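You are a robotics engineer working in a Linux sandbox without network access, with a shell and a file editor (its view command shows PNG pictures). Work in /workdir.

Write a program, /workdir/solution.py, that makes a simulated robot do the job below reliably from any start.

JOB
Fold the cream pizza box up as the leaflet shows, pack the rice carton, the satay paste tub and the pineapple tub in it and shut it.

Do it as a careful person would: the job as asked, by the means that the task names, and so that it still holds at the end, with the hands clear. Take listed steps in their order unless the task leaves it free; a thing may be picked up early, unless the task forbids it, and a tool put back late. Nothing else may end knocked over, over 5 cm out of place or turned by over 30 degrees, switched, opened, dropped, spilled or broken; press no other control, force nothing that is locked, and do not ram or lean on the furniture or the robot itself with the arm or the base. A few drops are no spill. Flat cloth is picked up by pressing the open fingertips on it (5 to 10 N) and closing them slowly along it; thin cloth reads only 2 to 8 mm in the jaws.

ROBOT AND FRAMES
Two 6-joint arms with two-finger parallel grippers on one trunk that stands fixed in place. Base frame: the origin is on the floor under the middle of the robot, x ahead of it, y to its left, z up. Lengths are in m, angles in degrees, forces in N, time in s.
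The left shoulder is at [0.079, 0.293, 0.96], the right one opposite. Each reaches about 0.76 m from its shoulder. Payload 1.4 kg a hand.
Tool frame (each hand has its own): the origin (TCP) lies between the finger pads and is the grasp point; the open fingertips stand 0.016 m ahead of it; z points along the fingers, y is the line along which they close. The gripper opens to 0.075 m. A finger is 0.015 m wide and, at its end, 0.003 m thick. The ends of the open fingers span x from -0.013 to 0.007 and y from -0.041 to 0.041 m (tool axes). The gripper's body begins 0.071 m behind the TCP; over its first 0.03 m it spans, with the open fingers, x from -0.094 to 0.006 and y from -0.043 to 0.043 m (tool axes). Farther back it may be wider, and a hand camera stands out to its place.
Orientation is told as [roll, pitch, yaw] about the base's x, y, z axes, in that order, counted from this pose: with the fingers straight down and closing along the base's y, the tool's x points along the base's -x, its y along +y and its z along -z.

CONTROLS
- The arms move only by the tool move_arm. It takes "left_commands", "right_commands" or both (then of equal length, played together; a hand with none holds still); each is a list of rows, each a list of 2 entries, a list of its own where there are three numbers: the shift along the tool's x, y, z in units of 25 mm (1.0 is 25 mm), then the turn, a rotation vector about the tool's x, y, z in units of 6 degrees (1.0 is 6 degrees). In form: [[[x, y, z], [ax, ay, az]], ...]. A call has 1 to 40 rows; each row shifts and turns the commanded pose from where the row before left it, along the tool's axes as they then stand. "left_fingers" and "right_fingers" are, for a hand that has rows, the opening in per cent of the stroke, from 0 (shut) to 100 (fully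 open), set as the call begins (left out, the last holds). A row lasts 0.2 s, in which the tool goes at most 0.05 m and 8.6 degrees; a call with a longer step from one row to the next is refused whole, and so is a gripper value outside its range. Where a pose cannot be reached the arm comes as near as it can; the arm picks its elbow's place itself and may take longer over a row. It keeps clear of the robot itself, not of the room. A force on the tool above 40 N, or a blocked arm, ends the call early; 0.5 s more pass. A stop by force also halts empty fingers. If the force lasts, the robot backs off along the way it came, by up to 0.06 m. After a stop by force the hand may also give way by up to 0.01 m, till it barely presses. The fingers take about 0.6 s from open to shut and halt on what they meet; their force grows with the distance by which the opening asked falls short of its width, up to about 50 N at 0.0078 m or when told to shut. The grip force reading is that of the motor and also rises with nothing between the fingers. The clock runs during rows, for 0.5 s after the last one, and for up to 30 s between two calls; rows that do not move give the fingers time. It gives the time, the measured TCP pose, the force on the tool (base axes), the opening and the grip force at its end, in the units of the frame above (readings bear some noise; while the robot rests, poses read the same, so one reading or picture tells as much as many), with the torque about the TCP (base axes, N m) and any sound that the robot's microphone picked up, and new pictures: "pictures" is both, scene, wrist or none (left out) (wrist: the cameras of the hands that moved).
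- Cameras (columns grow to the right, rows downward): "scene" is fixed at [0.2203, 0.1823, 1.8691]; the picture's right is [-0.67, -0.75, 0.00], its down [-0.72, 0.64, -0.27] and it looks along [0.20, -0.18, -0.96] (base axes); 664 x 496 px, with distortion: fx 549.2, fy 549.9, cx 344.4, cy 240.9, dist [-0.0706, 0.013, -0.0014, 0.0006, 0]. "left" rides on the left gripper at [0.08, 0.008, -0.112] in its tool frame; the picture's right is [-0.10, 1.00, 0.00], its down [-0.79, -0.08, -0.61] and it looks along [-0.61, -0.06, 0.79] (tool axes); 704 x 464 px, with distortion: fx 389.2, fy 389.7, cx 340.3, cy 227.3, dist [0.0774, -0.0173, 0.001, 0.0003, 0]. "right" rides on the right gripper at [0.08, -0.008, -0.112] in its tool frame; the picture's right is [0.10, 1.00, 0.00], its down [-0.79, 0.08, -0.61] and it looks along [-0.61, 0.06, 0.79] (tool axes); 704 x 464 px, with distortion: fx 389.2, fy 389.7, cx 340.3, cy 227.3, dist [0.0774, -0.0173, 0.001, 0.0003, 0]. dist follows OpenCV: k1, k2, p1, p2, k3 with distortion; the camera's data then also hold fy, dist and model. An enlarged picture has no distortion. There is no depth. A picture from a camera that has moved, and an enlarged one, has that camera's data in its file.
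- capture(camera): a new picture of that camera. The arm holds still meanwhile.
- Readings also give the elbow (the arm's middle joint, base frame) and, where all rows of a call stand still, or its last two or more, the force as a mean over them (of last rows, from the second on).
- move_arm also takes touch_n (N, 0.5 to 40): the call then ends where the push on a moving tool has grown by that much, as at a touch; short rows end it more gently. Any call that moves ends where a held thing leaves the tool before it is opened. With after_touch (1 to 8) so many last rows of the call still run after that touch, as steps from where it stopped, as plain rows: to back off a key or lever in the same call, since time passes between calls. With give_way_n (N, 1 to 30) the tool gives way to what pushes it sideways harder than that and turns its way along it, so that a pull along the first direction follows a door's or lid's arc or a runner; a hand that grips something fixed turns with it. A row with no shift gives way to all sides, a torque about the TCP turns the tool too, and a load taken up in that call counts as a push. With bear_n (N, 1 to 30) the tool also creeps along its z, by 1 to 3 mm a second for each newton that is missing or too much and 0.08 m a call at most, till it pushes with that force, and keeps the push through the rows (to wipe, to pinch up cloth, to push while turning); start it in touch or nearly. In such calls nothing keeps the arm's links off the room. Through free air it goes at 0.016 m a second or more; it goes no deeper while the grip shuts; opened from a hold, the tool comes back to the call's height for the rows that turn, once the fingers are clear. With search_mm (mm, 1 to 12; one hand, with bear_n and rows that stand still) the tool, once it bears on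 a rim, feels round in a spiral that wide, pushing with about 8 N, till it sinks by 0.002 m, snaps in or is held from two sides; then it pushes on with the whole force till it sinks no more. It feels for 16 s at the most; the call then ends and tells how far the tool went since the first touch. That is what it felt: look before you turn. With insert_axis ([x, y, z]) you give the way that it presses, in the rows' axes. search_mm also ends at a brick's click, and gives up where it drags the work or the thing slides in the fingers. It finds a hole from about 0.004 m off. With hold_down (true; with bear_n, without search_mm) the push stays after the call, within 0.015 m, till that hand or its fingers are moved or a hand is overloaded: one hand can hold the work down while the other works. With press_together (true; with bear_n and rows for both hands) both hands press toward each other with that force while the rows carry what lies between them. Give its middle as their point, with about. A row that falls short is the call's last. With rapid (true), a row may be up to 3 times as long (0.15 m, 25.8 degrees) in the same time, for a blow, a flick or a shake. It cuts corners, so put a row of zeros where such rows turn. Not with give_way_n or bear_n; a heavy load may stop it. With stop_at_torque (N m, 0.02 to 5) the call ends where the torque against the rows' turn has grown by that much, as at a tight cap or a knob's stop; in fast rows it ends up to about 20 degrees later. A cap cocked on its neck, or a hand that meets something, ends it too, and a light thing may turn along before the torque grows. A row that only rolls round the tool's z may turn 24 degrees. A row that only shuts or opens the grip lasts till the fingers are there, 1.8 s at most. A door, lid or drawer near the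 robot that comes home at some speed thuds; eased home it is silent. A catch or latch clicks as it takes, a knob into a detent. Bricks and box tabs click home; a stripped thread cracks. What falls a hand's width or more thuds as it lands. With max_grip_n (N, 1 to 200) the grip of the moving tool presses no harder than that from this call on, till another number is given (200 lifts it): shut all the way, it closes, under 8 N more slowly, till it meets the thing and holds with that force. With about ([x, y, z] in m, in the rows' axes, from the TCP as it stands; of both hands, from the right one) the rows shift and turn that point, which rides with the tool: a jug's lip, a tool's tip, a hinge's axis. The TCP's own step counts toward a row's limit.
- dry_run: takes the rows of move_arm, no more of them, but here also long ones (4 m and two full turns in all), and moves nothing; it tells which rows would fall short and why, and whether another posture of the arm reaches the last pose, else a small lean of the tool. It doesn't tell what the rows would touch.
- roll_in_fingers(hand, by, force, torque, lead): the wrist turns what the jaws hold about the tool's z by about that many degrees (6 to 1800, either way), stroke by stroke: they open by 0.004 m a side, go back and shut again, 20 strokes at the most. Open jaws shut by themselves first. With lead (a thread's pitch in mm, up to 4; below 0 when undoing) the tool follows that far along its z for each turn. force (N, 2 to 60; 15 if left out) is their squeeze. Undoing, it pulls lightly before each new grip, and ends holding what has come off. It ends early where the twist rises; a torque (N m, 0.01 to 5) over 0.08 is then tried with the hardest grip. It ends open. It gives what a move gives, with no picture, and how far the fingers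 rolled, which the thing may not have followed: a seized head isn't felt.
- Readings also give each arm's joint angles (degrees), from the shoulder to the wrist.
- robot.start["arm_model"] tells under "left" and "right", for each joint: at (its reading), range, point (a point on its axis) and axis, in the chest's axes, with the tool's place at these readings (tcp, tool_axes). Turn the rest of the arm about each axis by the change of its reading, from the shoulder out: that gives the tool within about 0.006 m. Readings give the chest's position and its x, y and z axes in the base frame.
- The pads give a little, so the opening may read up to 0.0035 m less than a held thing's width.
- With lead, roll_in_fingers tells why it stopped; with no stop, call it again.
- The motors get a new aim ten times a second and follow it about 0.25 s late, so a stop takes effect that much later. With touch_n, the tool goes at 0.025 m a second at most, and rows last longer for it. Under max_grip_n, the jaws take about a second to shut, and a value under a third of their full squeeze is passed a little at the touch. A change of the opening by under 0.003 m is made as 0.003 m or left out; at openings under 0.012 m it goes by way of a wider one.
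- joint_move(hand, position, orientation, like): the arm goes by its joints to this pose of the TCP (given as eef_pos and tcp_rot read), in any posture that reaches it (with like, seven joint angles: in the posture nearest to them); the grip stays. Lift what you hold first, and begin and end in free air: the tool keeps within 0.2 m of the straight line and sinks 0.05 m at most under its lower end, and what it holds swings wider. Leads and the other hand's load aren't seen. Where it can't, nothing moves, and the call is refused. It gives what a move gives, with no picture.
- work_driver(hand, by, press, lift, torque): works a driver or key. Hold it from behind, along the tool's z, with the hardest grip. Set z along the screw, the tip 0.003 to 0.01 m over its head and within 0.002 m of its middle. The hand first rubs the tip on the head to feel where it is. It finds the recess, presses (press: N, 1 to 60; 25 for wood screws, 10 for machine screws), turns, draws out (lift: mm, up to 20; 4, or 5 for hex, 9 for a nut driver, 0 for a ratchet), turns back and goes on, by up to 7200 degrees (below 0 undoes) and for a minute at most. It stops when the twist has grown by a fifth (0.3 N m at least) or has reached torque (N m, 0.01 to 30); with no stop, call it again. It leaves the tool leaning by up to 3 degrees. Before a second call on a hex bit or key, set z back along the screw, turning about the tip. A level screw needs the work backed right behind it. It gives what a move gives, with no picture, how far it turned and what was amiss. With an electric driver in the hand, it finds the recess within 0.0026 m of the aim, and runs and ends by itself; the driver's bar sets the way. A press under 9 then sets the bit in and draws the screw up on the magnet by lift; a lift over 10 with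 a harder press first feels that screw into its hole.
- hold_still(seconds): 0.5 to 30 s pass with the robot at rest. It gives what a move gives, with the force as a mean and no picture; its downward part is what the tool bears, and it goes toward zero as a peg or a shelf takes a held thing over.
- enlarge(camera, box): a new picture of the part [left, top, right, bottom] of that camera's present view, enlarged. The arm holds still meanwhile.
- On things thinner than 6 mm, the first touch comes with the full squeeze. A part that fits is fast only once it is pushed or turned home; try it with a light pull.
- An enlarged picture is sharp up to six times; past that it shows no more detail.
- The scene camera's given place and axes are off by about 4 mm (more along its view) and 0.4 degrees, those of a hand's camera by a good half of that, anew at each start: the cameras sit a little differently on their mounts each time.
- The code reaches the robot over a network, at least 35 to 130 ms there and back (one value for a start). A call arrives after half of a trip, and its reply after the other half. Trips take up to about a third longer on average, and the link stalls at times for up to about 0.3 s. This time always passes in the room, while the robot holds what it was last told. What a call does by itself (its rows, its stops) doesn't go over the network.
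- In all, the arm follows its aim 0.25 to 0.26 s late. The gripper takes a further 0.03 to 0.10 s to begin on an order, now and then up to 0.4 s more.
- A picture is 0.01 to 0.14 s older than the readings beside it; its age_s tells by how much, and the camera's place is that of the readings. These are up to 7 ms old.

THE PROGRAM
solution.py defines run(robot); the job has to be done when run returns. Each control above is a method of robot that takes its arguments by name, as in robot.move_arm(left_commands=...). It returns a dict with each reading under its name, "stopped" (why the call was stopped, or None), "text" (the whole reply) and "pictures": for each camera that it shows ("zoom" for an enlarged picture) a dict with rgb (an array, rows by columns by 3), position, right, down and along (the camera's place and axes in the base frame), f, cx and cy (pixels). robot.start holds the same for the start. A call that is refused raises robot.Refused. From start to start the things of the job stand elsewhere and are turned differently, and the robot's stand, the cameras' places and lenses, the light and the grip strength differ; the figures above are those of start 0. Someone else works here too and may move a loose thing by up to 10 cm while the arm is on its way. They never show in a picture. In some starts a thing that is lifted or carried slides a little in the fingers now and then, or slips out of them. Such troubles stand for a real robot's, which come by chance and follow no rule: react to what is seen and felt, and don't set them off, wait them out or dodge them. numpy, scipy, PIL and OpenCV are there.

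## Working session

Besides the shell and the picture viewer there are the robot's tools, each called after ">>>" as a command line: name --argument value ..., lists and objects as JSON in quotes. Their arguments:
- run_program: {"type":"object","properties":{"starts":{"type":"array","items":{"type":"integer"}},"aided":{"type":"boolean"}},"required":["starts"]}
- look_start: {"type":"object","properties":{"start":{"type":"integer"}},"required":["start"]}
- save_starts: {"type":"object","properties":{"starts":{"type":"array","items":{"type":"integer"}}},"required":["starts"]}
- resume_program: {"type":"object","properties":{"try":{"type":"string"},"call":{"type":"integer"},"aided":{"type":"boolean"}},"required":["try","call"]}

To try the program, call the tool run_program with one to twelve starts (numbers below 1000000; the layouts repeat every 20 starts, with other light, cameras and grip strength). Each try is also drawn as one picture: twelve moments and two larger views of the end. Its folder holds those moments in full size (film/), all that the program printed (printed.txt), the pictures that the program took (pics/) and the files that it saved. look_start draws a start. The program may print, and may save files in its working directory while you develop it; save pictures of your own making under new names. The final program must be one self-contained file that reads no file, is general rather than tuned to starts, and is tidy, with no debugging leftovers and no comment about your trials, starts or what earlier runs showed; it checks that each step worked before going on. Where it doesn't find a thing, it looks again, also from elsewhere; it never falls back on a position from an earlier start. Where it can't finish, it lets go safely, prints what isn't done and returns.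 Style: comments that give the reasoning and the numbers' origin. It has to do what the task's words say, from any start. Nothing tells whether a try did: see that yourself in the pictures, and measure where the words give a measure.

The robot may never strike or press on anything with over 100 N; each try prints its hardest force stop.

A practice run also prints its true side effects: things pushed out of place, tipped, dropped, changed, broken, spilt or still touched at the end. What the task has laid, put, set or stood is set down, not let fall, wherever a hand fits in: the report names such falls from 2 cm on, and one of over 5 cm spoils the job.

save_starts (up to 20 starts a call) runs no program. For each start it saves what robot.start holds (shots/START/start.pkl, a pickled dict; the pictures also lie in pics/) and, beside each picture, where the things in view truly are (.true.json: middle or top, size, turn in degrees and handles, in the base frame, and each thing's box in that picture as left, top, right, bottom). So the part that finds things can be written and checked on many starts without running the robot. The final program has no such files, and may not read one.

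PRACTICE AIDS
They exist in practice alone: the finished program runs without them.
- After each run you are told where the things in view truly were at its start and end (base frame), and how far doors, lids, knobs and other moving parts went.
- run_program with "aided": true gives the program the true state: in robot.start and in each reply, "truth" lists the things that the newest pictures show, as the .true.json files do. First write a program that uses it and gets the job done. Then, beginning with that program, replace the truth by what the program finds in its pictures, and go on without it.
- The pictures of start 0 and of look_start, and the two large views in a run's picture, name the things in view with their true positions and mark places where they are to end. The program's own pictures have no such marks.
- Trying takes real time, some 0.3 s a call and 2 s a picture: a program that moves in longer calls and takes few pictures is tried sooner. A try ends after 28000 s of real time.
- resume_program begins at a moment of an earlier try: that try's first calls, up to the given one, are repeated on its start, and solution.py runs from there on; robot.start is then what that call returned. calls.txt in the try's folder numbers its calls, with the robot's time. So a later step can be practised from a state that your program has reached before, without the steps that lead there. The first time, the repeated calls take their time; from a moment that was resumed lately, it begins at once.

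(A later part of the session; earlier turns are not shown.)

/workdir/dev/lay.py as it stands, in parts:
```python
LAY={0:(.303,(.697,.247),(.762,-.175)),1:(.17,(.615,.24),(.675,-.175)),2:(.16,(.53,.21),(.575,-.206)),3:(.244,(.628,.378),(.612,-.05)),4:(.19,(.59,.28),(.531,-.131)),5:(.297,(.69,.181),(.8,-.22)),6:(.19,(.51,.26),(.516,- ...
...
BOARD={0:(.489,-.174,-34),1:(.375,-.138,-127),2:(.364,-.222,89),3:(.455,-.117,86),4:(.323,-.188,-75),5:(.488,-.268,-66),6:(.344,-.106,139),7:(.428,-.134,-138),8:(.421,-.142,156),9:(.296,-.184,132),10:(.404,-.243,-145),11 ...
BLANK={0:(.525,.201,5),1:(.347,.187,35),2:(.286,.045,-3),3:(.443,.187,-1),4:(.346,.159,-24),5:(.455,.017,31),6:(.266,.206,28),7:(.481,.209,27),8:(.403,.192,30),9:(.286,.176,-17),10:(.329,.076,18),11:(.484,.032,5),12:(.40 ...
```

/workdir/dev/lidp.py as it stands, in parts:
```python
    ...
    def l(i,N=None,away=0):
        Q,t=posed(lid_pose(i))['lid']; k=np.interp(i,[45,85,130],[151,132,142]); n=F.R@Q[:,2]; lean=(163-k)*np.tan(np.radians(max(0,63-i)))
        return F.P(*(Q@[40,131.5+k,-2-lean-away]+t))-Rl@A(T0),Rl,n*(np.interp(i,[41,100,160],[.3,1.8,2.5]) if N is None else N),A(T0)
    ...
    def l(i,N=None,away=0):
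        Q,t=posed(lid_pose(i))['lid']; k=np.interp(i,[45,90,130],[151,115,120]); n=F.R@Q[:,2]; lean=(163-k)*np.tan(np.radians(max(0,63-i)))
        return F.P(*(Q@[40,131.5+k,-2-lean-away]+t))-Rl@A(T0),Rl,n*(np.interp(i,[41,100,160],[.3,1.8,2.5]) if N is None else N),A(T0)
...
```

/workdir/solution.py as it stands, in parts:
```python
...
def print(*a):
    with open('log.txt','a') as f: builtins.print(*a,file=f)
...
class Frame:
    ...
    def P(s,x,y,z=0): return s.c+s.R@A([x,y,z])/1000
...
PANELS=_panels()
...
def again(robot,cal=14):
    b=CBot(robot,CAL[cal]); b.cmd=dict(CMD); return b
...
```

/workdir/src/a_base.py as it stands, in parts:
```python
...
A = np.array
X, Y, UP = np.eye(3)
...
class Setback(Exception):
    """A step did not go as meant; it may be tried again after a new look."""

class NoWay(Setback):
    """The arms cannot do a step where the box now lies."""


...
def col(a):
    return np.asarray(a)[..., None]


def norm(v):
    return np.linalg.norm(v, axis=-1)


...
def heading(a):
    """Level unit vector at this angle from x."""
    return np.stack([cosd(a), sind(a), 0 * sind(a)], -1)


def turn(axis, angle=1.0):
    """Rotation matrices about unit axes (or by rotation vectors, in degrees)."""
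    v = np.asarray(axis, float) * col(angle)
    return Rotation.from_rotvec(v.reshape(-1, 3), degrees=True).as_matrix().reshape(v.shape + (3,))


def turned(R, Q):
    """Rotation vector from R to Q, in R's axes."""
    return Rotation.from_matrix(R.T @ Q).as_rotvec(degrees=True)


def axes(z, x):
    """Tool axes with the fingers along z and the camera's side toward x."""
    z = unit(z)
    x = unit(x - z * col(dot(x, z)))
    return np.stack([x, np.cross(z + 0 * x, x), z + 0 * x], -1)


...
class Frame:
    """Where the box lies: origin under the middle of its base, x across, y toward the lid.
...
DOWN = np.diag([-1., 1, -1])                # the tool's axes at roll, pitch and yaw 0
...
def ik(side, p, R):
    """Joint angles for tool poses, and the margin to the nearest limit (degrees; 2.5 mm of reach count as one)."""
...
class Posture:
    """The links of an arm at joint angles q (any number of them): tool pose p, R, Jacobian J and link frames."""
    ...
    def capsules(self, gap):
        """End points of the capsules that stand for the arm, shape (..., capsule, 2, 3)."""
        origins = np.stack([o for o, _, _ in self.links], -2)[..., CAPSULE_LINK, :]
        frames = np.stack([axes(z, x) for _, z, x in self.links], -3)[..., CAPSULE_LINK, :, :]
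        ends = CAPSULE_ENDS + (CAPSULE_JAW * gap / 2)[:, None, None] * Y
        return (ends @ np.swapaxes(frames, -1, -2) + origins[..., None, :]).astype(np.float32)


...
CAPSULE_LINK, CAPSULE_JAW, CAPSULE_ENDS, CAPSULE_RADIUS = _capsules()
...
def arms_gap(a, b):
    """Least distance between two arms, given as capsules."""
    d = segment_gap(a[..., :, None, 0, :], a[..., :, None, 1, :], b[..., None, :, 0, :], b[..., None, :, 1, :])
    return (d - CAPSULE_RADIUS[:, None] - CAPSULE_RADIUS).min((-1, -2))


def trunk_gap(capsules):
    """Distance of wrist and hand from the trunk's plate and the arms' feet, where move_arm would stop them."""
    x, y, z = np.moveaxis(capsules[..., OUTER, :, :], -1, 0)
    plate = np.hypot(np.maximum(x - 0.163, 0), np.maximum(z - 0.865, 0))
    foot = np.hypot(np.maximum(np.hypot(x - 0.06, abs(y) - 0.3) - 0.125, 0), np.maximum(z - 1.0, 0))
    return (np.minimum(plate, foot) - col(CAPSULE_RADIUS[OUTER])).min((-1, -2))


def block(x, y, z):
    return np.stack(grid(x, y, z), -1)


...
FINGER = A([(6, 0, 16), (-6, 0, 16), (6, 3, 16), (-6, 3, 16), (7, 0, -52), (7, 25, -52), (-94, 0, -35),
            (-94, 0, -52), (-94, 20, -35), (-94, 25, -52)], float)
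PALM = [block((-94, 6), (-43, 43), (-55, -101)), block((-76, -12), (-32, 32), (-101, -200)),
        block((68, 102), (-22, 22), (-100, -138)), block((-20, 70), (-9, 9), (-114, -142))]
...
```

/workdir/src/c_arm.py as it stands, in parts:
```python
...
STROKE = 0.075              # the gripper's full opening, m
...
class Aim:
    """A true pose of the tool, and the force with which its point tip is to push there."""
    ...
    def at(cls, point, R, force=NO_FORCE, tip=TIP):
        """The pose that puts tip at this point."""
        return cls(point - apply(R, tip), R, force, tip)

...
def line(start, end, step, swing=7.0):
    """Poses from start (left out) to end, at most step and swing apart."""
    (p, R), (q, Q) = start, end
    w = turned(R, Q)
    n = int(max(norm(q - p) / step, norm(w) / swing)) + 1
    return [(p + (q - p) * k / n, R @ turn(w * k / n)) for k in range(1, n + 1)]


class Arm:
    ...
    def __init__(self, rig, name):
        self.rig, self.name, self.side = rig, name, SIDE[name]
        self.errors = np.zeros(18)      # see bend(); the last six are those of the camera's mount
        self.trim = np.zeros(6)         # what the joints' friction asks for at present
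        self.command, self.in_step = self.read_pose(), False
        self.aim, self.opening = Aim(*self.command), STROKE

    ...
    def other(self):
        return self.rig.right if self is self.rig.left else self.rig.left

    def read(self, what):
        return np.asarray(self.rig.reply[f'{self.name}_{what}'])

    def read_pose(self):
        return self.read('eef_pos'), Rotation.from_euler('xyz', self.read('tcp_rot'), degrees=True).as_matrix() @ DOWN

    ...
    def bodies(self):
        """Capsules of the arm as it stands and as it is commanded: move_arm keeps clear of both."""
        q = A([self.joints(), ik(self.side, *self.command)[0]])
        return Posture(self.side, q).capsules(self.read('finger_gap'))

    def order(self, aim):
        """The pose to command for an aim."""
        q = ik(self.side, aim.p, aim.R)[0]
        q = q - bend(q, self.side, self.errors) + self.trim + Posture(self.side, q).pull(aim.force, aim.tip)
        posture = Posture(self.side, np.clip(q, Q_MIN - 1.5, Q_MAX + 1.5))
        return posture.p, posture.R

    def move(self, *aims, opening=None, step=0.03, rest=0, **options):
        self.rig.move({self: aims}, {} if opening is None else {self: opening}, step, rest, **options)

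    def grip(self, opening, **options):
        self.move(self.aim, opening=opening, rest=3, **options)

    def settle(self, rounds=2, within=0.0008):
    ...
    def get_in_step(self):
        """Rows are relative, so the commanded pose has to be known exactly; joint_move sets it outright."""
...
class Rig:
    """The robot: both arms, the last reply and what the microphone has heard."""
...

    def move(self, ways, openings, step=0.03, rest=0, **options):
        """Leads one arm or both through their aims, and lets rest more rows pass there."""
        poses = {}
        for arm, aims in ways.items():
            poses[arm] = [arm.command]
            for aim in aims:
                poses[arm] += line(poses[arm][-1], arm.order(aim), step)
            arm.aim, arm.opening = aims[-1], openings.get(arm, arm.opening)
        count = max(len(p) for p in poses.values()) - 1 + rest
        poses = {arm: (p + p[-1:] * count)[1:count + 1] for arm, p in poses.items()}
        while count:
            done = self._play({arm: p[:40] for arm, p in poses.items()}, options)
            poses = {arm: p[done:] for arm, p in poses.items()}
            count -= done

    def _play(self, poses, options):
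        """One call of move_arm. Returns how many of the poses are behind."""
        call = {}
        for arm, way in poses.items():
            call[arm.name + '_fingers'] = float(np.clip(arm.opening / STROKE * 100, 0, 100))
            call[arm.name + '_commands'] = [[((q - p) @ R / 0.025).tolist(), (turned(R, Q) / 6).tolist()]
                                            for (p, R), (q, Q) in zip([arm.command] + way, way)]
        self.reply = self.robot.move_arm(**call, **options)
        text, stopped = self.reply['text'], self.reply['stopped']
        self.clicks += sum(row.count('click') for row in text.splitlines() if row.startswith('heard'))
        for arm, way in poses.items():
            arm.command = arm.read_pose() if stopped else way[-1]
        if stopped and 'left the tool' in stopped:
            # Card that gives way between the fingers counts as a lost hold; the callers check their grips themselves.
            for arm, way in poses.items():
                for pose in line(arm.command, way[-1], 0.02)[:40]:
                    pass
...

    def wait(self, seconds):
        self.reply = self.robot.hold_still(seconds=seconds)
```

```bash
cd /workdir/src; python3 - <<'EOF'
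s=open('c_arm.py').read()
i=s.index("    def move(self, ways, openings"); j=s.index("    def wait(self")
s=s[:i]+'''    def move(self, ways, openings, step=0.03, rest=0, **options):
        """Leads one arm or both through their aims, and lets rest more rows pass there."""
        poses = {}
        for arm, aims in ways.items():
            poses[arm] = [arm.command]
            for aim in aims:
                poses[arm] += line(poses[arm][-1], arm.order(aim), step)
            arm.aim = aims[-1]
        for arm, opening in openings.items():
            options[arm.name + '_fingers'] = float(np.clip(opening / STROKE * 100, 0, 100))
        count = max(len(p) for p in poses.values()) - 1 + rest
        for first in range(0, count, 40):
            self._play({arm: (p + p[-1:] * count)[first + 1:min(first + 40, count) + 1] for arm, p in poses.items()},
                       options)

    def _play(self, poses, options):
        rows = {arm.name + '_commands': [[((q - p) @ R / 0.025).tolist(), (turned(R, Q) / 6).tolist()]
                                         for (p, R), (q, Q) in zip([arm.command] + way, way)]
                for arm, way in poses.items()}
        self.reply = self.robot.move_arm(**rows, **options)
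        text, stopped = self.reply['text'], self.reply['stopped']
        self.clicks += sum(row.count('click') for row in text.splitlines() if row.startswith('heard'))
        for arm, way in poses.items():
            arm.command = arm.read_pose() if stopped else way[-1]
            arm.in_step &= arm.name + ' hand out of reach' not in text
        if stopped:
            raise (LostHold if 'left the tool' in stopped else Setback)(stopped)
        if 'out of reach' in text:
            raise Setback('an arm fell short of its way')

'''+s[j:]
s=s.replace("self.aim, self.opening = Aim(*self.command), STROKE","self.aim = Aim(*self.command)")
s=s.replace('''    def grip(self, opening, **options):
        self.move(self.aim, opening=opening, rest=3, **options)
''','''    def grip(self, opening, aim=None, rest=3, **options):
        """Sets the fingers and returns the opening reached. Card that yields between them is told as a lost hold
        and ends the call; that is no mishap here, so the call is made again."""
        for _ in range(4):
            try:
                self.move(aim or self.aim, opening=opening, step=0.01, rest=rest, **options)
                break
            except LostHold:
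                continue
        return float(self.read('finger_gap'))
''')
open('c_arm.py','w').write(s)
s=open('a_base.py').read()
s=s.replace('''class NoWay(Setback):''','''class LostHold(Setback):
    """What the fingers held has left them."""


class NoWay(Setback):''')
open('a_base.py','w').write(s)
EOF
cat > d_cam.py <<'EOF'

# ----------------------------------------------------------------------------------------------------- cameras

class Camera:
    """A lens and its pose; the columns of R are the picture's right, down and line of sight."""

    def __init__(self, picture, position, R):
        self.picture, self.position, self.R = picture, position, R
        self.size = A(picture['rgb'].shape[1::-1])

    @classmethod
    def told(cls, picture):
        R = Rotation.from_matrix(A([picture['right'], picture['down'], picture['along']]).T).as_matrix()
        return cls(picture, A(picture['position'], float), R)

    def nudged(self, by):
        """Shifted (mm) and turned (degrees) in its own axes."""
        return Camera(self.picture, self.position + self.R @ by[:3] / 1000, self.R @ turn(by[3:]))

    def project(self, points):
        """Pixels of the points; those behind the camera or far off its axis land well outside the picture."""
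        v, lens = (points - self.position) @ self.R, self.picture
        z = np.maximum(v[..., 2], 0.5 * np.hypot(v[..., 0], v[..., 1]) + 1e-6)
        x, y = v[..., 0] / z, v[..., 1] / z
        k1, k2, p1, p2, _ = lens.get('dist', np.zeros(5))
        r = x * x + y * y
        gain = 1 + k1 * r + k2 * r * r
        x, y = x * gain + 2 * p1 * x * y + p2 * (r + 2 * x * x), y * gain + p1 * (r + 2 * y * y) + 2 * p2 * x * y
        return np.stack([lens['f'] * x + lens['cx'], lens.get('fy', lens['f']) * y + lens['cy']], -1)

    def sees(self, pixels, border=3):
        return ((pixels > border) & (pixels < self.size - 1 - border)).all(-1)

    def cover(self, solids, grow):
        """Mask of what these convex solids hide."""
        mask = np.zeros(self.size[::-1], np.uint8)
        for corners in solids:
            corners = corners[(corners - self.position) @ self.R[:, 2] > 0.01]
            if len(corners) > 2:
                cv2.fillConvexPoly(mask, cv2.convexHull(self.project(corners).astype(np.int32)), 1)
        return cv2.dilate(mask, np.ones((2 * grow + 1,) * 2, np.uint8)) > 0


def hand_solids(p, R, gap, parts=2):
    """Corner points of both fingers and of the first parts of the palm."""
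    fingers = [(FINGER / 1000 + Y * gap / 2) * [1, s, 1] for s in (-1, 1)]
    return [p + v @ R.T for v in fingers + [v / 1000 for v in PALM[:parts]]]

EOF
cat > /workdir/dev/s1.py <<'EOF'
import pickle,builtins,time
def log(*a):
    with open('log.txt','a') as f: builtins.print(*a,file=f)
def things(r): return r['truth']['things'] if isinstance(r['truth'],dict) else r['truth']
def run(robot):
    t0=time.time(); rig=Rig(robot); T={t['name']:t for t in things(robot.start)}; rng=np.random.default_rng(0); rec=[]
    def note(r):
        T.update({t['name']:t for t in things(r)})
    def jgo(arm,q,opening=None):
        q0=ik(arm.side,*arm.command)[0]; P=Posture(arm.side,np.linspace(q0,q,int(abs(q-q0).max()/6)+2)[1:]); z0=min(P.p[-1,2],arm.command[0][2])
        arm.move(*[Aim(p+UP*max(0,z0-p[2]),R) for p,R in zip(P.p,P.R)],opening=opening,step=.045,rest=1)
    def snap(cam,tag):
        r=robot.capture(camera=cam); note(r); rec.append(dict(tag=tag,cam=cam,pic=r['pictures'][cam],reply={k:v for k,v in rig.reply.items() if k not in ('pictures','truth')},truth=things(r)))
    mount={}
    for arm in rig.arms:
        c=Camera.told(robot.start['pictures'][arm.name]); p,R=arm.command; mount[arm]=Camera(c.picture,(c.position-p)@R,R.T@c.R)
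        arm.get_in_step(); log('in step',rig.reply['t'],(arm.read_pose()[0]-p).round(4))
    REST={a:ik(a.side,A([.25,.43*a.side,1.0]),turn(UP,35*a.side)@DOWN)[0] for a in rig.arms}
    for arm in sorted(rig.arms,key=lambda a:-a.side*a.command[0][1]): jgo(arm,REST[arm],0)
    snap('scene','rest'); log('rest',rig.reply['t'],time.time()-t0)
    b=T['cream pizza box']; F=Frame(*b['centre'][:2],b['yaw']); box=Box(F); rim=np.vstack([box.at(n,RIMS[n][0]) for n in PANELS])[::4]
    for arm in rig.arms:
        m=mount[arm]; mask=m.cover(hand_solids(np.zeros(3),np.eye(3),0),8); N=4000
        p=A([.18,-.35 if arm.side<0 else -.1,.84])+rng.random((N,3))*[.3,.55,.22]
        R=turn(heading(rng.random(N)*360),rng.random(N)*50)@turn(UP,rng.random(N)*360)@DOWN
        q,mg=ik(arm.side,p,R); ok=mg>8; p,R,q=p[ok],R[ok],q[ok]; C=Posture(arm.side,q).capsules(0)
        ok=(trunk_gap(C)>.02)&(arms_gap(C,arm.other.bodies()[0])>.06)&((C[...,2]-col(CAPSULE_RADIUS)).min((1,2))>.83)&((C[...,0]+col(CAPSULE_RADIUS)-.36*(C[...,2]-.74)).max((1,2))<.44)
        p,R,q=p[ok],R[ok],q[ok]; v=(rim-p[:,None])@R; uv=m.project(v); see=m.sees(uv); i=np.clip(uv.astype(int),0,m.size-1); see&=~mask[i[...,1],i[...,0]]
        d=rim-(p+R@m.position)[:,None]; w=(see*(-d[...,2]/norm(d)>.45)*.3/norm(d)).mean(1)
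        good=np.argsort(-w)[:max(30,int((w>.35).sum()))]; pick=[good[0]]
        for k in range(7):
            pick.append(good[np.argmax(norm((q[good,None]-q[pick])/[30,30,30,30,25,60]).min(1)*w[good]**.5)])
        cur=REST[arm]; log(arm.name,len(q),(w>.35).sum(),w[pick].round(2))
        while pick:
            k=min(pick,key=lambda k:abs(q[k]-cur).max()); pick.remove(k); cur=q[k]; jgo(arm,cur); snap(arm.name,'cal')
        jgo(arm,REST[arm]); log('done',rig.reply['t'],time.time()-t0)
    pickle.dump(rec,open('rec.pkl','wb'))
EOF
cd /workdir; cat src/[a-d]_*.py dev/s1.py > solution.py; python3 -m py_compile solution.py
```

```text
(no output)
```

>>> run_program --starts '[6,4,13]' --aided true

```text
start 6: the program ran to its end; ended at 76 s after 40 calls; force stops 0; side effects: none; picture: runs/059_start6/film.png
truly, at the start (base frame, m): cream pizza box middle [0.266, 0.206, 0.742], turned 28.0 degrees; rice carton middle [0.287, -0.173, 0.764], turned 139.0 degrees; cream pizza box inside top [0.266, 0.207, 0.743], turned 28.0 degrees; satay paste tub middle [0.399, -0.042, 0.765], turned 139.0 degrees; pineapple tub middle [0.344, -0.106, 0.765], turned 139.0 degrees; cream pizza box right side middle [0.358, 0.255, 0.742], turned to -0.0 degrees (shut 90.0, open 0.0); cream pizza box right front ear middle [0.411, 0.156, 0.742], turned to 0.0 degrees (shut 90.0, open 0.0); cream pizza box front wall middle [0.318, 0.109, 0.742], turned to -0.0 degrees (shut 90.0, open 0.0); cream pizza box wall top middle [0.33, 0.086, 0.742], turned to 0.0 degrees (shut 90.0, open 0.0); cream pizza box inner wall middle [0.342, 0.064, 0.742], turned to 0.0 degrees (shut 90.0, open 0.0); cream pizza box right back ear middle [0.307, 0.35, 0.742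], turned to -0.0 degrees (shut 90.0, open 0.0); cream pizza box back wall middle [0.215, 0.302, 0.742], turned to -0.0 degrees (shut 90.0, open 0.0); cream pizza box left side middle [0.175, 0.157, 0.742], turned to -0.0 degrees (shut 90.0, open 0.0); cream pizza box left front ear middle [0.227, 0.058, 0.742], turned to 0.0 degrees (shut 90.0, open 0.0); pizza box leaflet middle [0.605, 0.032, 0.873], turned -88.0 degrees; cream pizza box right lid wing middle [0.248, 0.441, 0.741], turned to 0.0 degrees (shut 90.0, open 0.0)
truly, at the end (base frame, m): cream pizza box middle [0.266, 0.206, 0.742], turned 28.0 degrees; rice carton middle [0.287, -0.173, 0.764], turned 139.0 degrees; cream pizza box inside top [0.266, 0.207, 0.743], turned 28.0 degrees; satay paste tub middle [0.399, -0.042, 0.765], turned 139.0 degrees; pineapple tub middle [0.344, -0.106, 0.765], turned 139.0 degrees; cream pizza box right lid wing middle [0.248, 0.441, 0.741], turned to 0.0 degrees (shut 90.0, open 0.0); cream pizza box lid middle [0.166, 0.394, 0.741], turned to 0.0 degrees (shut 90.0, open 0.0); cream pizza box right back ear middle [0.307, 0.35, 0.742], turned to -0.0 degrees (shut 90.0, open 0.0); cream pizza box back wall middle [0.215, 0.302, 0.742], turned to -0.0 degrees (shut 90.0, open 0.0); cream pizza box left lid wing middle [0.082, 0.352, 0.741], turned to 0.0 degrees (shut 90.0, open 0.0); cream pizza box right side middle [0.358, 0.255, 0.742], turned to -0.0 degrees (shut 90.0, open 0.0); cream pizza box left back ear middle [0.124, 0.253, 0.742], turned to -0.0 degrees (shut 90.0, open 0.0); cream pizza box left side middle [0.175, 0.157, 0.742], turned to -0.0 degrees (shut 90.0, open 0.0); cream pizza box right front ear middle [0.411, 0.156, 0.742], turned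 to 0.0 degrees (shut 90.0, open 0.0); cream pizza box front wall middle [0.318, 0.109, 0.742], turned to -0.0 degrees (shut 90.0, open 0.0); rice kit board middle [0.344, -0.106, 0.744], turned 139.0 degrees
truly, parts that move: cream pizza box right side turns from 90 (shut) to 0 (open) degrees: -0 at the start, -0 to -0 on the way, -0 at the end; cream pizza box right front ear turns from 90 (shut) to 0 (open) degrees: 0 at the start, 0 to 0 on the way, 0 at the end; cream pizza box front wall turns from 90 (shut) to 0 (open) degrees: -0 at the start, -0 to -0 on the way, -0 at the end; cream pizza box wall top turns from 90 (shut) to 0 (open) degrees: 0 at the start, 0 to 0 on the way, 0 at the end; cream pizza box inner wall turns from 90 (shut) to 0 (open) degrees: 0 at the start, 0 to 0 on the way, 0 at the end; cream pizza box right back ear turns from 90 (shut) to 0 (open) degrees: -0 at the start, -0 to -0 on the way, -0 at the end; cream pizza box back wall turns from 90 (shut) to 0 (open) degrees: -0 at the start, -0 to -0 on the way, -0 at the end; cream pizza box left side turns from 90 (shut) to 0 (open) degrees: -0 at the start, -0 to -0 on the way, -0 at the end

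start 4: the program ran to its end; ended at 88 s after 41 calls; force stops 0; side effects: none; picture: runs/059_start4/film.png
truly, at the start (base frame, m): cream pizza box middle [0.346, 0.159, 0.742], turned -25.0 degrees; rice carton middle [0.408, -0.165, 0.764], turned -75.0 degrees; cream pizza box inside top [0.346, 0.16, 0.743], turned -25.0 degrees; satay paste tub middle [0.241, -0.21, 0.765], turned -75.0 degrees; pineapple tub middle [0.323, -0.188, 0.765], turned -75.0 degrees; cream pizza box front wall middle [0.3, 0.059, 0.742], turned to -0.0 degrees (shut 90.0, open 0.0); cream pizza box wall top middle [0.29, 0.036, 0.742], turned to 0.0 degrees (shut 90.0, open 0.0); cream pizza box inner wall middle [0.279, 0.013, 0.742], turned to 0.0 degrees (shut 90.0, open 0.0); cream pizza box left front ear middle [0.205, 0.1, 0.742], turned to 0.0 degrees (shut 90.0, open 0.0); rice kit board middle [0.323, -0.188, 0.744], turned -75.0 degrees; cream pizza box left side middle [0.251, 0.202, 0.742], turned to -0.0 degrees (shut 90.0, open 0.0); cream pizza box right front ear middle [0.394, 0.014, 0.742], turned to 0.0 degrees (shut 90.0, open 0.0); cream pizza box right side middle [0.441, 0.116, 0.742], turned to -0.0 degrees (shut 90.0, open 0.0); cream pizza box back wall middle [0.391, 0.258, 0.742], turned to -0.0 degrees (shut 90.0, open 0.0); cream pizza box left back ear middle [0.296, 0.301, 0.742], turned to -0.0 degrees (shut 90.0, open 0.0); cream pizza box right back ear middle [0.485, 0.215, 0.742], turned to -0.0 degrees (shut 90.0, open 0.0)
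truly, at the end (base frame, m): cream pizza box middle [0.346, 0.159, 0.742], turned -25.0 degrees; rice carton middle [0.408, -0.165, 0.764], turned -75.0 degrees; cream pizza box inside top [0.346, 0.16, 0.743], turned -25.0 degrees; satay paste tub middle [0.241, -0.21, 0.765], turned -75.0 degrees; pineapple tub middle [0.323, -0.188, 0.765], turned -75.0 degrees; cream pizza box left lid wing middle [0.35, 0.395, 0.741], turned to 0.0 degrees (shut 90.0, open 0.0); cream pizza box left back ear middle [0.296, 0.301, 0.742], turned to -0.0 degrees (shut 90.0, open 0.0); cream pizza box lid middle [0.434, 0.353, 0.741], turned to 0.0 degrees (shut 90.0, open 0.0); cream pizza box back wall middle [0.391, 0.258, 0.742], turned to -0.0 degrees (shut 90.0, open 0.0); cream pizza box lid flap middle [0.475, 0.443, 0.741], turned to -0.0 degrees (shut 90.0, open 0.0); cream pizza box left side middle [0.251, 0.202, 0.742], turned to -0.0 degrees (shut 90.0, open 0.0); rice kit board middle [0.323, -0.188, 0.744], turned -75.0 degrees; cream pizza box right lid wing middle [0.521, 0.316, 0.741], turned to 0.0 degrees (shut 90.0, open 0.0); cream pizza box right back ear middle [0.485, 0.215, 0.742], turned to -0.0 degrees (shut 90.0, open 0.0); cream pizza box left front ear middle [0.205, 0.1, 0.742], turned to 0.0 degrees (shut 90.0, open 0.0)
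truly, parts that move: cream pizza box front wall turns from 90 (shut) to 0 (open) degrees: -0 at the start, -0 to -0 on the way, -0 at the end; cream pizza box wall top turns from 90 (shut) to 0 (open) degrees: 0 at the start, 0 to 0 on the way, 0 at the end; cream pizza box inner wall turns from 90 (shut) to 0 (open) degrees: 0 at the start, 0 to 0 on the way, 0 at the end; cream pizza box left front ear turns from 90 (shut) to 0 (open) degrees: 0 at the start, 0 to 0 on the way, 0 at the end; cream pizza box left side turns from 90 (shut) to 0 (open) degrees: -0 at the start, -0 to -0 on the way, -0 at the end; cream pizza box right front ear turns from 90 (shut) to 0 (open) degrees: 0 at the start, 0 to 0 on the way, 0 at the end; cream pizza box right side turns from 90 (shut) to 0 (open) degrees: -0 at the start, -0 to -0 on the way, -0 at the end; cream pizza box back wall turns from 90 (shut) to 0 (open) degrees: -0 at the start, -0 to -0 on the way, -0 at the end

start 13: the program ran to its end; ended at 79 s after 39 calls; force stops 0; side effects: none; picture: runs/059_start13/film.png
truly, at the start (base frame, m): cream pizza box middle [0.555, 0.2, 0.742], turned 17.0 degrees; rice carton middle [0.518, -0.31, 0.764], turned -151.0 degrees; cream pizza box inside top [0.555, 0.202, 0.743], turned 17.0 degrees; satay paste tub middle [0.435, -0.159, 0.765], turned -151.0 degrees; pineapple tub middle [0.476, -0.233, 0.765], turned -151.0 degrees; cream pizza box left side middle [0.456, 0.169, 0.742], turned to -0.0 degrees (shut 90.0, open 0.0); cream pizza box left front ear middle [0.489, 0.062, 0.742], turned to 0.0 degrees (shut 90.0, open 0.0); cream pizza box left back ear middle [0.424, 0.273, 0.742], turned to -0.0 degrees (shut 90.0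, open 0.0); rice kit board middle [0.476, -0.233, 0.744], turned -151.0 degrees; cream pizza box front wall middle [0.588, 0.096, 0.742], turned to -0.0 degrees (shut 90.0, open 0.0); cream pizza box wall top middle [0.596, 0.071, 0.742], turned to 0.0 degrees (shut 90.0, open 0.0); cream pizza box inner wall middle [0.603, 0.046, 0.742], turned to 0.0 degrees (shut 90.0, open 0.0); cream pizza box back wall middle [0.523, 0.304, 0.742], turned to -0.0 degrees (shut 90.0, open 0.0); cream pizza box left lid wing middle [0.401, 0.378, 0.741], turned to 0.0 degrees (shut 90.0, open 0.0); cream pizza box lid middle [0.492, 0.403, 0.741], turned to 0.0 degrees (shut 90.0, open 0.0); cream pizza box right side middle [0.655, 0.231, 0.742], turned to -0.0 degrees (shut 90.0, open 0.0)
truly, at the end (base frame, m): cream pizza box middle [0.555, 0.2, 0.742], turned 17.0 degrees; rice carton middle [0.518, -0.31, 0.764], turned -151.0 degrees; cream pizza box inside top [0.555, 0.202, 0.743], turned 17.0 degrees; satay paste tub middle [0.435, -0.159, 0.765], turned -151.0 degrees; pineapple tub middle [0.476, -0.233, 0.765], turned -151.0 degrees; cream pizza box left lid wing middle [0.401, 0.378, 0.741], turned to 0.0 degrees (shut 90.0, open 0.0); cream pizza box lid flap middle [0.462, 0.498, 0.741], turned to -0.0 degrees (shut 90.0, open 0.0); cream pizza box left back ear middle [0.424, 0.273, 0.742], turned to -0.0 degrees (shut 90.0, open 0.0); cream pizza box lid middle [0.492, 0.403, 0.741], turned to 0.0 degrees (shut 90.0, open 0.0); rice kit board middle [0.476, -0.233, 0.744], turned -151.0 degrees; cream pizza box back wall middle [0.523, 0.304, 0.742], turned to -0.0 degrees (shut 90.0, open 0.0); cream pizza box right lid wing middle [0.581, 0.434, 0.741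], turned to 0.0 degrees (shut 90.0, open 0.0); cream pizza box left side middle [0.456, 0.169, 0.742], turned to -0.0 degrees (shut 90.0, open 0.0)
truly, parts that move: cream pizza box left side turns from 90 (shut) to 0 (open) degrees: -0 at the start, -0 to -0 on the way, -0 at the end; cream pizza box left front ear turns from 90 (shut) to 0 (open) degrees: 0 at the start, 0 to 0 on the way, 0 at the end; cream pizza box left back ear turns from 90 (shut) to 0 (open) degrees: -0 at the start, -0 to -0 on the way, -0 at the end; cream pizza box front wall turns from 90 (shut) to 0 (open) degrees: -0 at the start, -0 to -0 on the way, -0 at the end; cream pizza box wall top turns from 90 (shut) to 0 (open) degrees: 0 at the start, 0 to 0 on the way, 0 at the end; cream pizza box inner wall turns from 90 (shut) to 0 (open) degrees: 0 at the start, 0 to 0 on the way, 0 at the end; cream pizza box back wall turns from 90 (shut) to 0 (open) degrees: -0 at the start, -0 to -0 on the way, -0 at the end; cream pizza box left lid wing turns from 90 (shut) to 0 (open) degrees: 0 at the start, 0 to 0 on the way, 0 at the end
```

```bash
cd /workdir; for d in $(ls runs | tail -3); do echo $d; cat runs/$d/log.txt; ls -la --time-style=full-iso runs/$d/log.txt; done
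```

```text
059_start13
in step 0.8 [0.     0.0001 0.    ]
in step 1.6 [0.0001 0.0002 0.    ]
rest 7.9 9.589742183685303
left 953 136 [0.59 0.4  0.41 0.36 0.4  0.37 0.43 0.45]
done 44.0 52.008079290390015
right 887 40 [0.55 0.38 0.35 0.36 0.36 0.35 0.38 0.35]
done 78.5 88.91762185096741
-rw-r--r-- 1 agent agent 264 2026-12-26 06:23:59.511283769 +0000 runs/059_start13/log.txt
059_start4
in step 0.8 [-0.0001  0.      0.    ]
in step 1.6 [0.0001 0.0001 0.    ]
rest 7.8 7.955657720565796
left 953 178 [0.57 0.49 0.4  0.45 0.47 0.39 0.39 0.39]
done 46.2 53.84503245353699
right 887 121 [0.58 0.36 0.39 0.51 0.51 0.46 0.5  0.4 ]
done 88.1 94.78007864952087
-rw-r--r-- 1 agent agent 267 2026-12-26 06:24:01.853904015 +0000 runs/059_start4/log.txt
059_start6
in step 1.3 [0.     0.0003 0.    ]
in step 2.1 [0.0002 0.0001 0.    ]
rest 6.7 6.737645387649536
left 953 78 [0.56 0.47 0.37 0.39 0.35 0.48 0.4  0.37]
done 40.6 46.02544116973877
right 887 91 [0.61 0.47 0.45 0.43 0.35 0.42 0.38 0.37]
done 76.4 87.3288779258728
-rw-r--r-- 1 agent agent 261 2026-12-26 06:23:55.862187104 +0000 runs/059_start6/log.txt
```

```bash
cd /workdir; cat > dev/V.py <<'EOF'
import pickle,glob,time,sys,os
os.environ['OMP_NUM_THREADS']='1'
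for _f in sorted(glob.glob('/workdir/src/[a-y]_*.py')): exec(compile(open(_f).read(),_f,'exec'))
np.set_printoptions(precision=3,suppress=True,linewidth=220)
def mont(ims,cols,w,name='/workdir/v/g.png'):
    ims=[cv2.resize(i,(w,int(w*ims[0].shape[0]/ims[0].shape[1])),interpolation=cv2.INTER_AREA) for i in ims]
    while len(ims)%cols: ims.append(ims[0]*0)
    cv2.imwrite(name,np.vstack([np.hstack(ims[k:k+cols]) for k in range(0,len(ims),cols)])[...,::-1])
EOF
python3 - <<'EOF'
exec(open('/workdir/dev/V.py').read())
ims=[]
for s in (6,4,13):
    rec=pickle.load(open(f'/workdir/runs/059_start{s}/rec.pkl','rb')); ims+=[rec[i]['pic']['rgb'] for i in (0,1,3,5,7,9,11,14)]
mont(ims,4,480)
EOF
```

```text
(no output)
```

View /workdir/v/g.png

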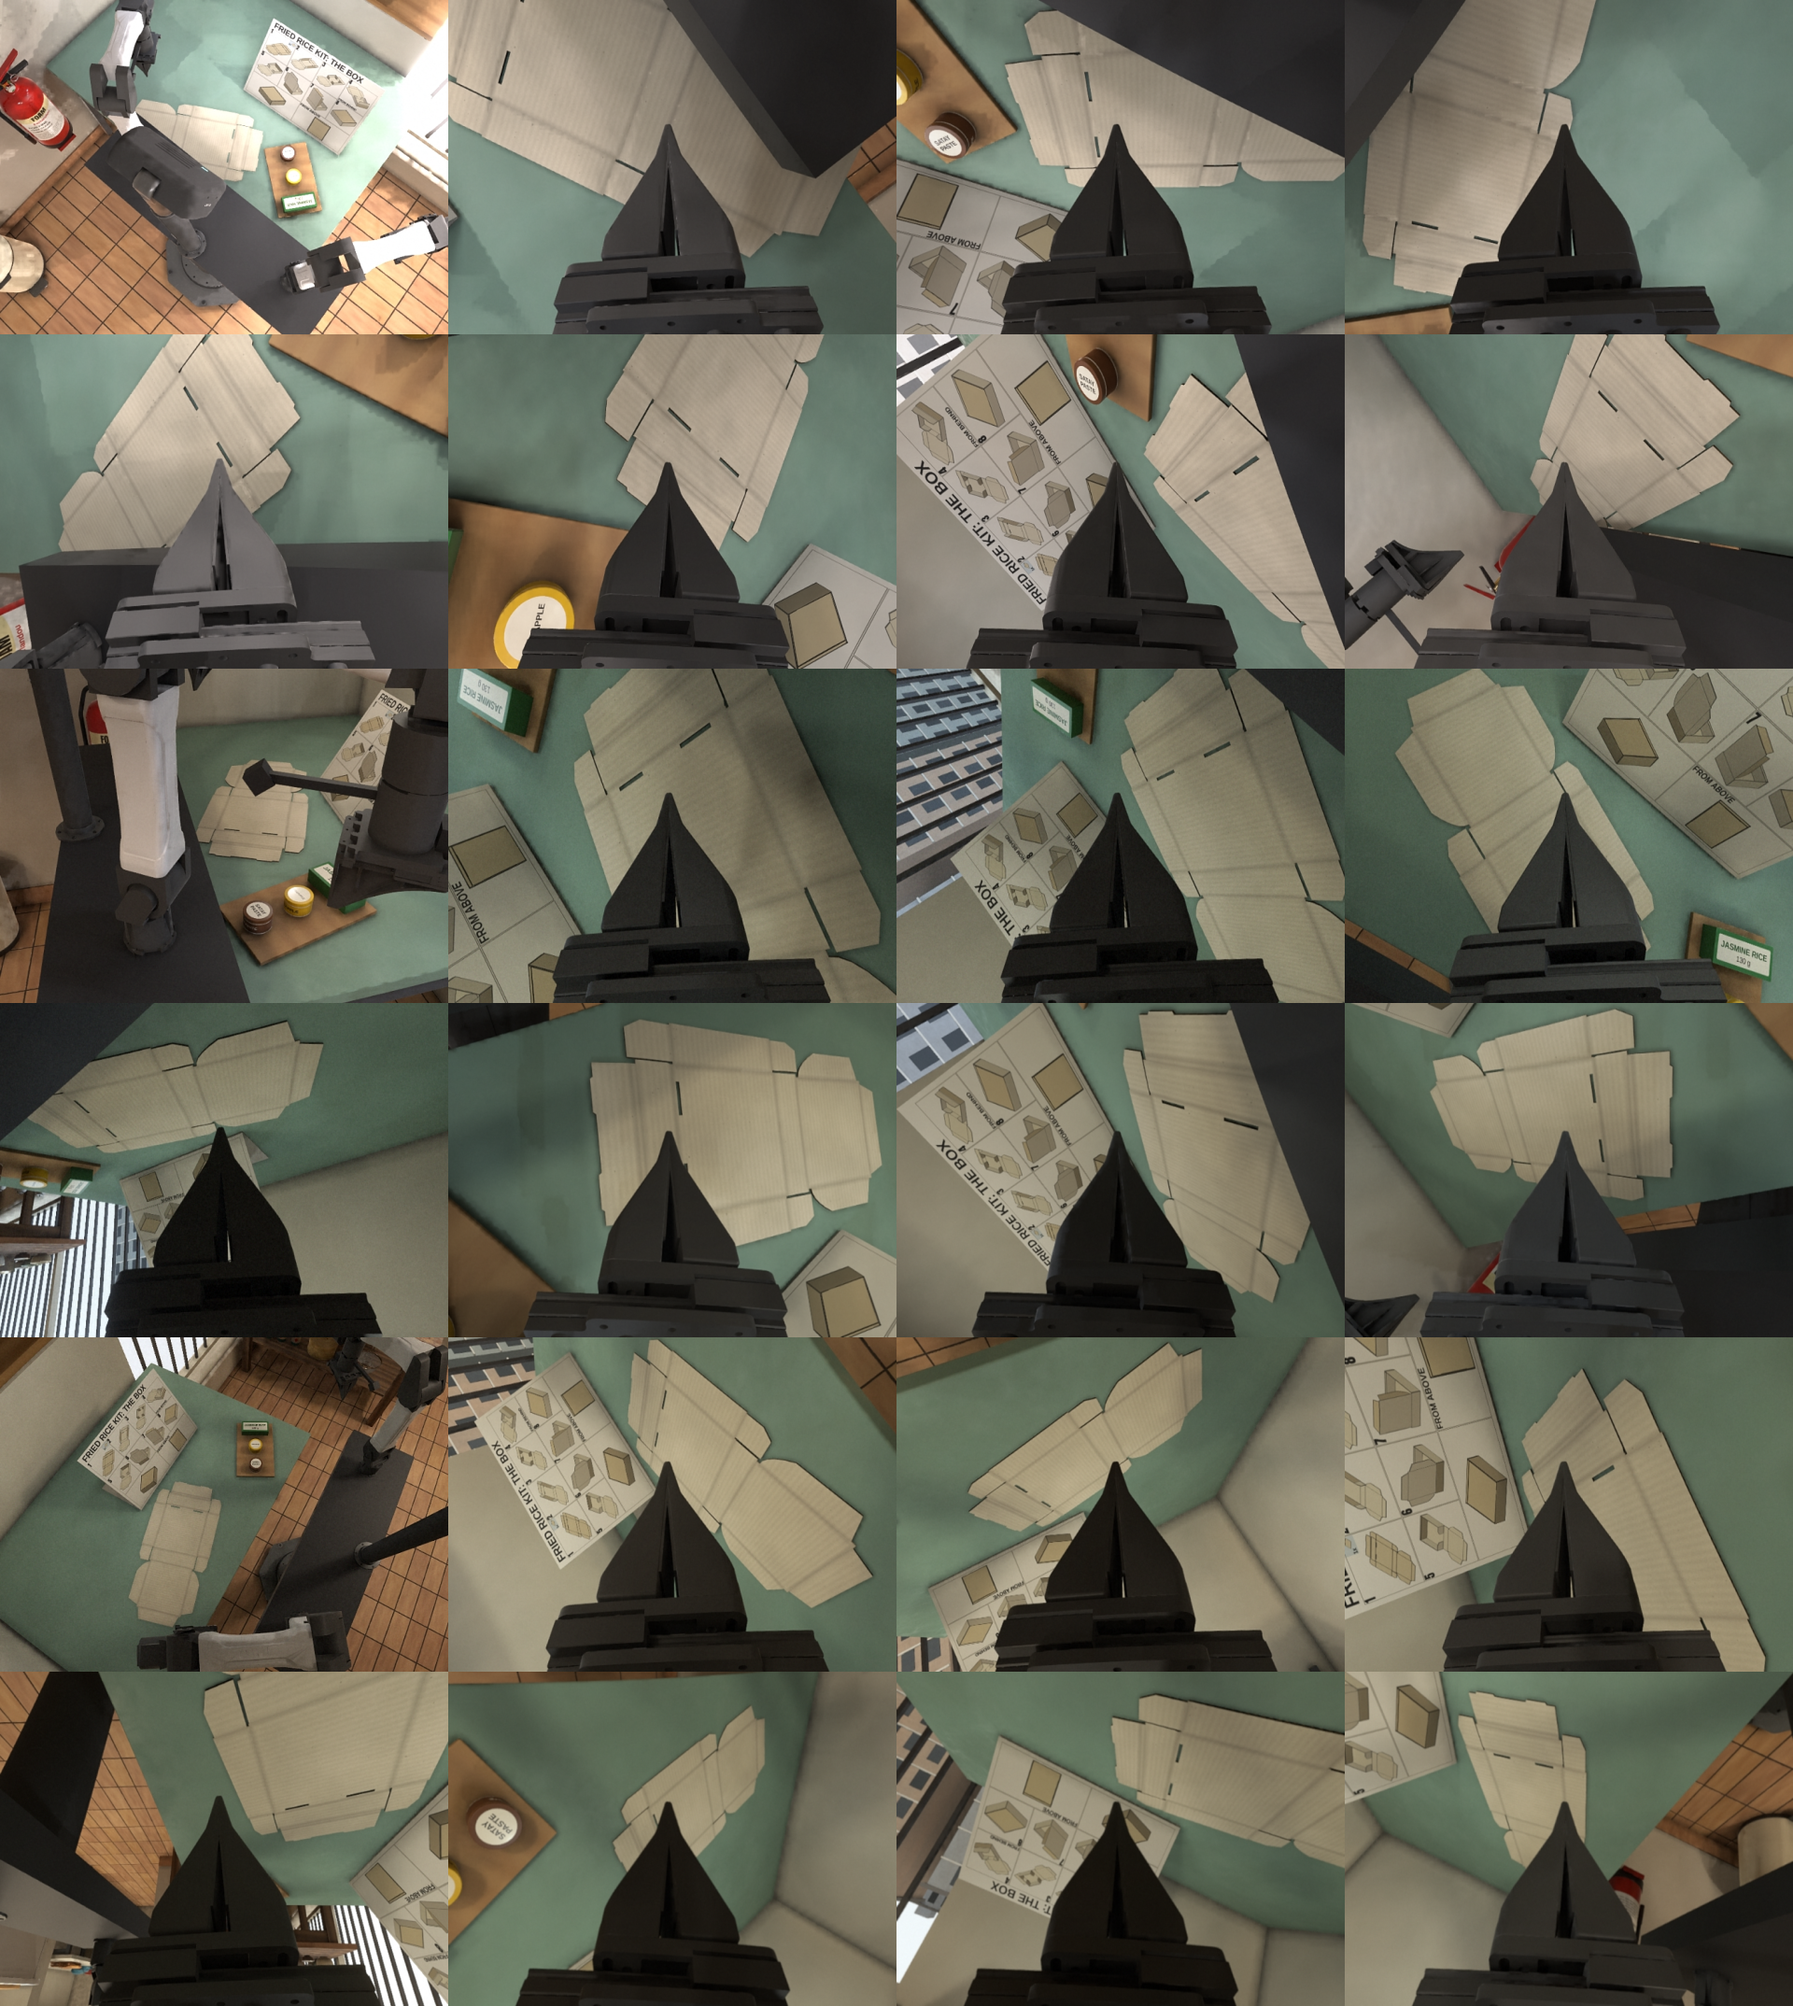

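```bash
cd /workdir; cat > /tmp/d.py <<'EOF'
exec(open('/workdir/dev/V.py').read()); exec(open('/workdir/dev/lay.py').read().split('def truth0')[0]); exec('BOARD'+open('/workdir/dev/lay.py').read().split('BOARD')[1])
def samp(cam,im,P):
    uv=cam.project(P); ok=cam.sees(uv); i=uv[ok].astype(int); return im[i[:,1],i[:,0]]
for s in range(20):
    st=pickle.load(open(f'shots/{s}/start.pkl','rb')); pic=st['pictures']['scene']; cam=Camera.told(pic); im=cv2.GaussianBlur(pic['rgb'].astype(np.float32),(0,0),.8)+2
    L=np.stack([np.log(im[...,0]/im[...,1]),np.log(im[...,2]/im[...,1]),im[...,1]],-1)
    g=(L[...,0]<-.03)&(L[...,0]>-.35)&(L[...,2]>40)&(L[...,1]<-.02); tab=np.median(L[g],0); sp=np.percentile(L[g],[5,95],0)
    F=Frame(*BLANK[s]); c=samp(cam,L,F.at(block(np.arange(-60,61,10),np.arange(-150,300,10),(3,)))); c=c[(c[:,2]>tab[2])&(c[:,1]<tab[1])]
    b=samp(cam,L,Frame(*BOARD[s]).at(block((-60,-45,45,60),np.arange(-50,51,10),(9,)))); b=b[b[:,0]>tab[0]+.35]
    l0,l1=A([*LAY[s][1],.74]),A([*LAY[s][2],.74]); l=samp(cam,L,A([l0+(l1-l0)*t+A([.36,0,1])*h for t in np.linspace(.1,.9,20) for h in (.02,.05,.08)])); l=l[l[:,2]>tab[2]]
    f=lambda v:(np.median(v,0)-[tab[0],tab[1],0])/[1,1,tab[2]] if len(v) else ''
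    print(s,'tab',tab.round(2),(sp[:,:2]-tab[:2]).T.ravel().round(2),'card',f(c),'board',f(b),'leaf',f(l))
EOF
python3 /tmp/d.py
python3 - <<'EOF'
exec(open('/workdir/dev/V.py').read())
rec=pickle.load(open(f'/workdir/runs/059_start13/rec.pkl','rb')); a=rec[1]['pic']['rgb'][0:180,240:500]
b=cv2.imread('/workdir/runs/056_start14/lwing+rel.png')[...,::-1][110:290,150:410]
mont([cv2.resize(x,None,fx=3.6,fy=3.6,interpolation=cv2.INTER_NEAREST) for x in (a,b)],2,936)
EOF
```

```text
0 tab [-0.06 -0.23 78.32] [-0.05  0.03 -0.07  0.1 ] card [ 0.271 -0.063  1.284] board [ 0.407 -0.204  1.138] leaf [ 0.236 -0.003  1.347]
1 tab [-0.13 -0.22 90.3 ] [-0.02  0.04 -0.03  0.03] card [ 0.236 -0.014  1.613] board [ 0.422 -0.215  1.233] leaf [0.194 0.039 1.201]
2 tab [ -0.11  -0.17 101.16] [-0.04  0.04 -0.03  0.02] card [ 0.226 -0.026  1.161] board [ 0.42  -0.244  1.084] leaf [0.183 0.048 1.042]
3 tab [-0.2  -0.16 73.57] [-0.02  0.17 -0.04  0.12] card [ 0.247 -0.031  1.618] board [ 0.411 -0.234  1.585] leaf [0.212 0.022 1.19 ]
4 tab [ -0.13  -0.15 124.04] [-0.02  0.04 -0.06  0.04] card [ 0.241 -0.057  1.165] board [ 0.42  -0.221  0.851] leaf [ 0.22  -0.012  1.127]
5 tab [-0.1  -0.19 76.8 ] [-0.02  0.02 -0.02  0.02] card [ 0.244 -0.03   1.525] board [ 0.416 -0.23   0.914] leaf [0.205 0.036 1.492]
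6 tab [ -0.15  -0.09 168.05] [-0.02  0.08 -0.03  0.02] card [ 0.236 -0.033  1.214] board [ 0.426 -0.244  1.011] leaf [0.198 0.03  1.289]
7 tab [-0.16 -0.2  89.93] [-0.02  0.05 -0.02  0.02] card [ 0.242 -0.022  1.499] board [ 0.455 -0.256  0.957] leaf [0.204 0.047 1.385]
8 tab [-0.1  -0.19 96.68] [-0.02  0.03 -0.04  0.04] card [ 0.242 -0.021  1.27 ] board [ 0.449 -0.28   1.028] leaf [0.216 0.017 1.052]
9 tab [-0.06 -0.19 87.17] [-0.02  0.03 -0.03  0.03] card [ 0.236 -0.014  1.314] board [ 0.44  -0.268  0.933] leaf [0.187 0.068 1.122]
10 tab [-0.17 -0.2  94.01] [-0.02  0.04 -0.02  0.03] card [ 0.238 -0.015  1.309] board [ 0.424 -0.245  0.932] leaf [0.202 0.05  1.207]
11 tab [-0.12 -0.21 93.48] [-0.02  0.03 -0.03  0.04] card [ 0.223 -0.013  1.604] board [ 0.418 -0.237  1.177] leaf [0.205 0.04  1.34 ]
12 tab [ -0.2   -0.14 116.18] [-0.01  0.03 -0.02  0.02] card [ 0.245 -0.042  1.257] board [ 0.443 -0.254  0.864] leaf [0.208 0.018 1.188]
13 tab [-0.14 -0.19 94.11] [-0.02  0.04 -0.03  0.03] card [ 0.235 -0.021  1.392] board [ 0.444 -0.235  0.906] leaf [0.22  0.038 1.485]
14 tab [ -0.14  -0.18 122.72] [-0.02  0.04 -0.04  0.04] card [ 0.231 -0.028  1.294] board  leaf [0.207 0.018 1.17 ]
15 tab [ -0.16  -0.14 103.01] [-0.01  0.03 -0.02  0.06] card [ 0.243 -0.025  1.295] board [ 0.44  -0.216  0.847] leaf [0.206 0.039 1.206]
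16 tab [-0.18 -0.12 73.6 ] [-0.02  0.06 -0.02  0.02] card [ 0.248 -0.035  1.444] board [ 0.431 -0.248  1.402] leaf [0.205 0.04  1.287]
17 tab [-0.13 -0.19 79.98] [-0.02  0.03 -0.03  0.02] card [ 0.243 -0.029  1.445] board [ 0.439 -0.252  1.023] leaf [0.204 0.044 1.347]
18 tab [ -0.17  -0.14 111.2 ] [-0.02  0.07 -0.03  0.03] card [ 0.242 -0.038  1.17 ] board [ 0.416 -0.213  0.838] leaf [0.212 0.022 1.133]
19 tab [ -0.19  -0.15 104.07] [-0.02  0.06 -0.03  0.02] card [ 0.242 -0.011  1.436] board [ 0.457 -0.27   0.854] leaf [0.226 0.039 1.484]
```

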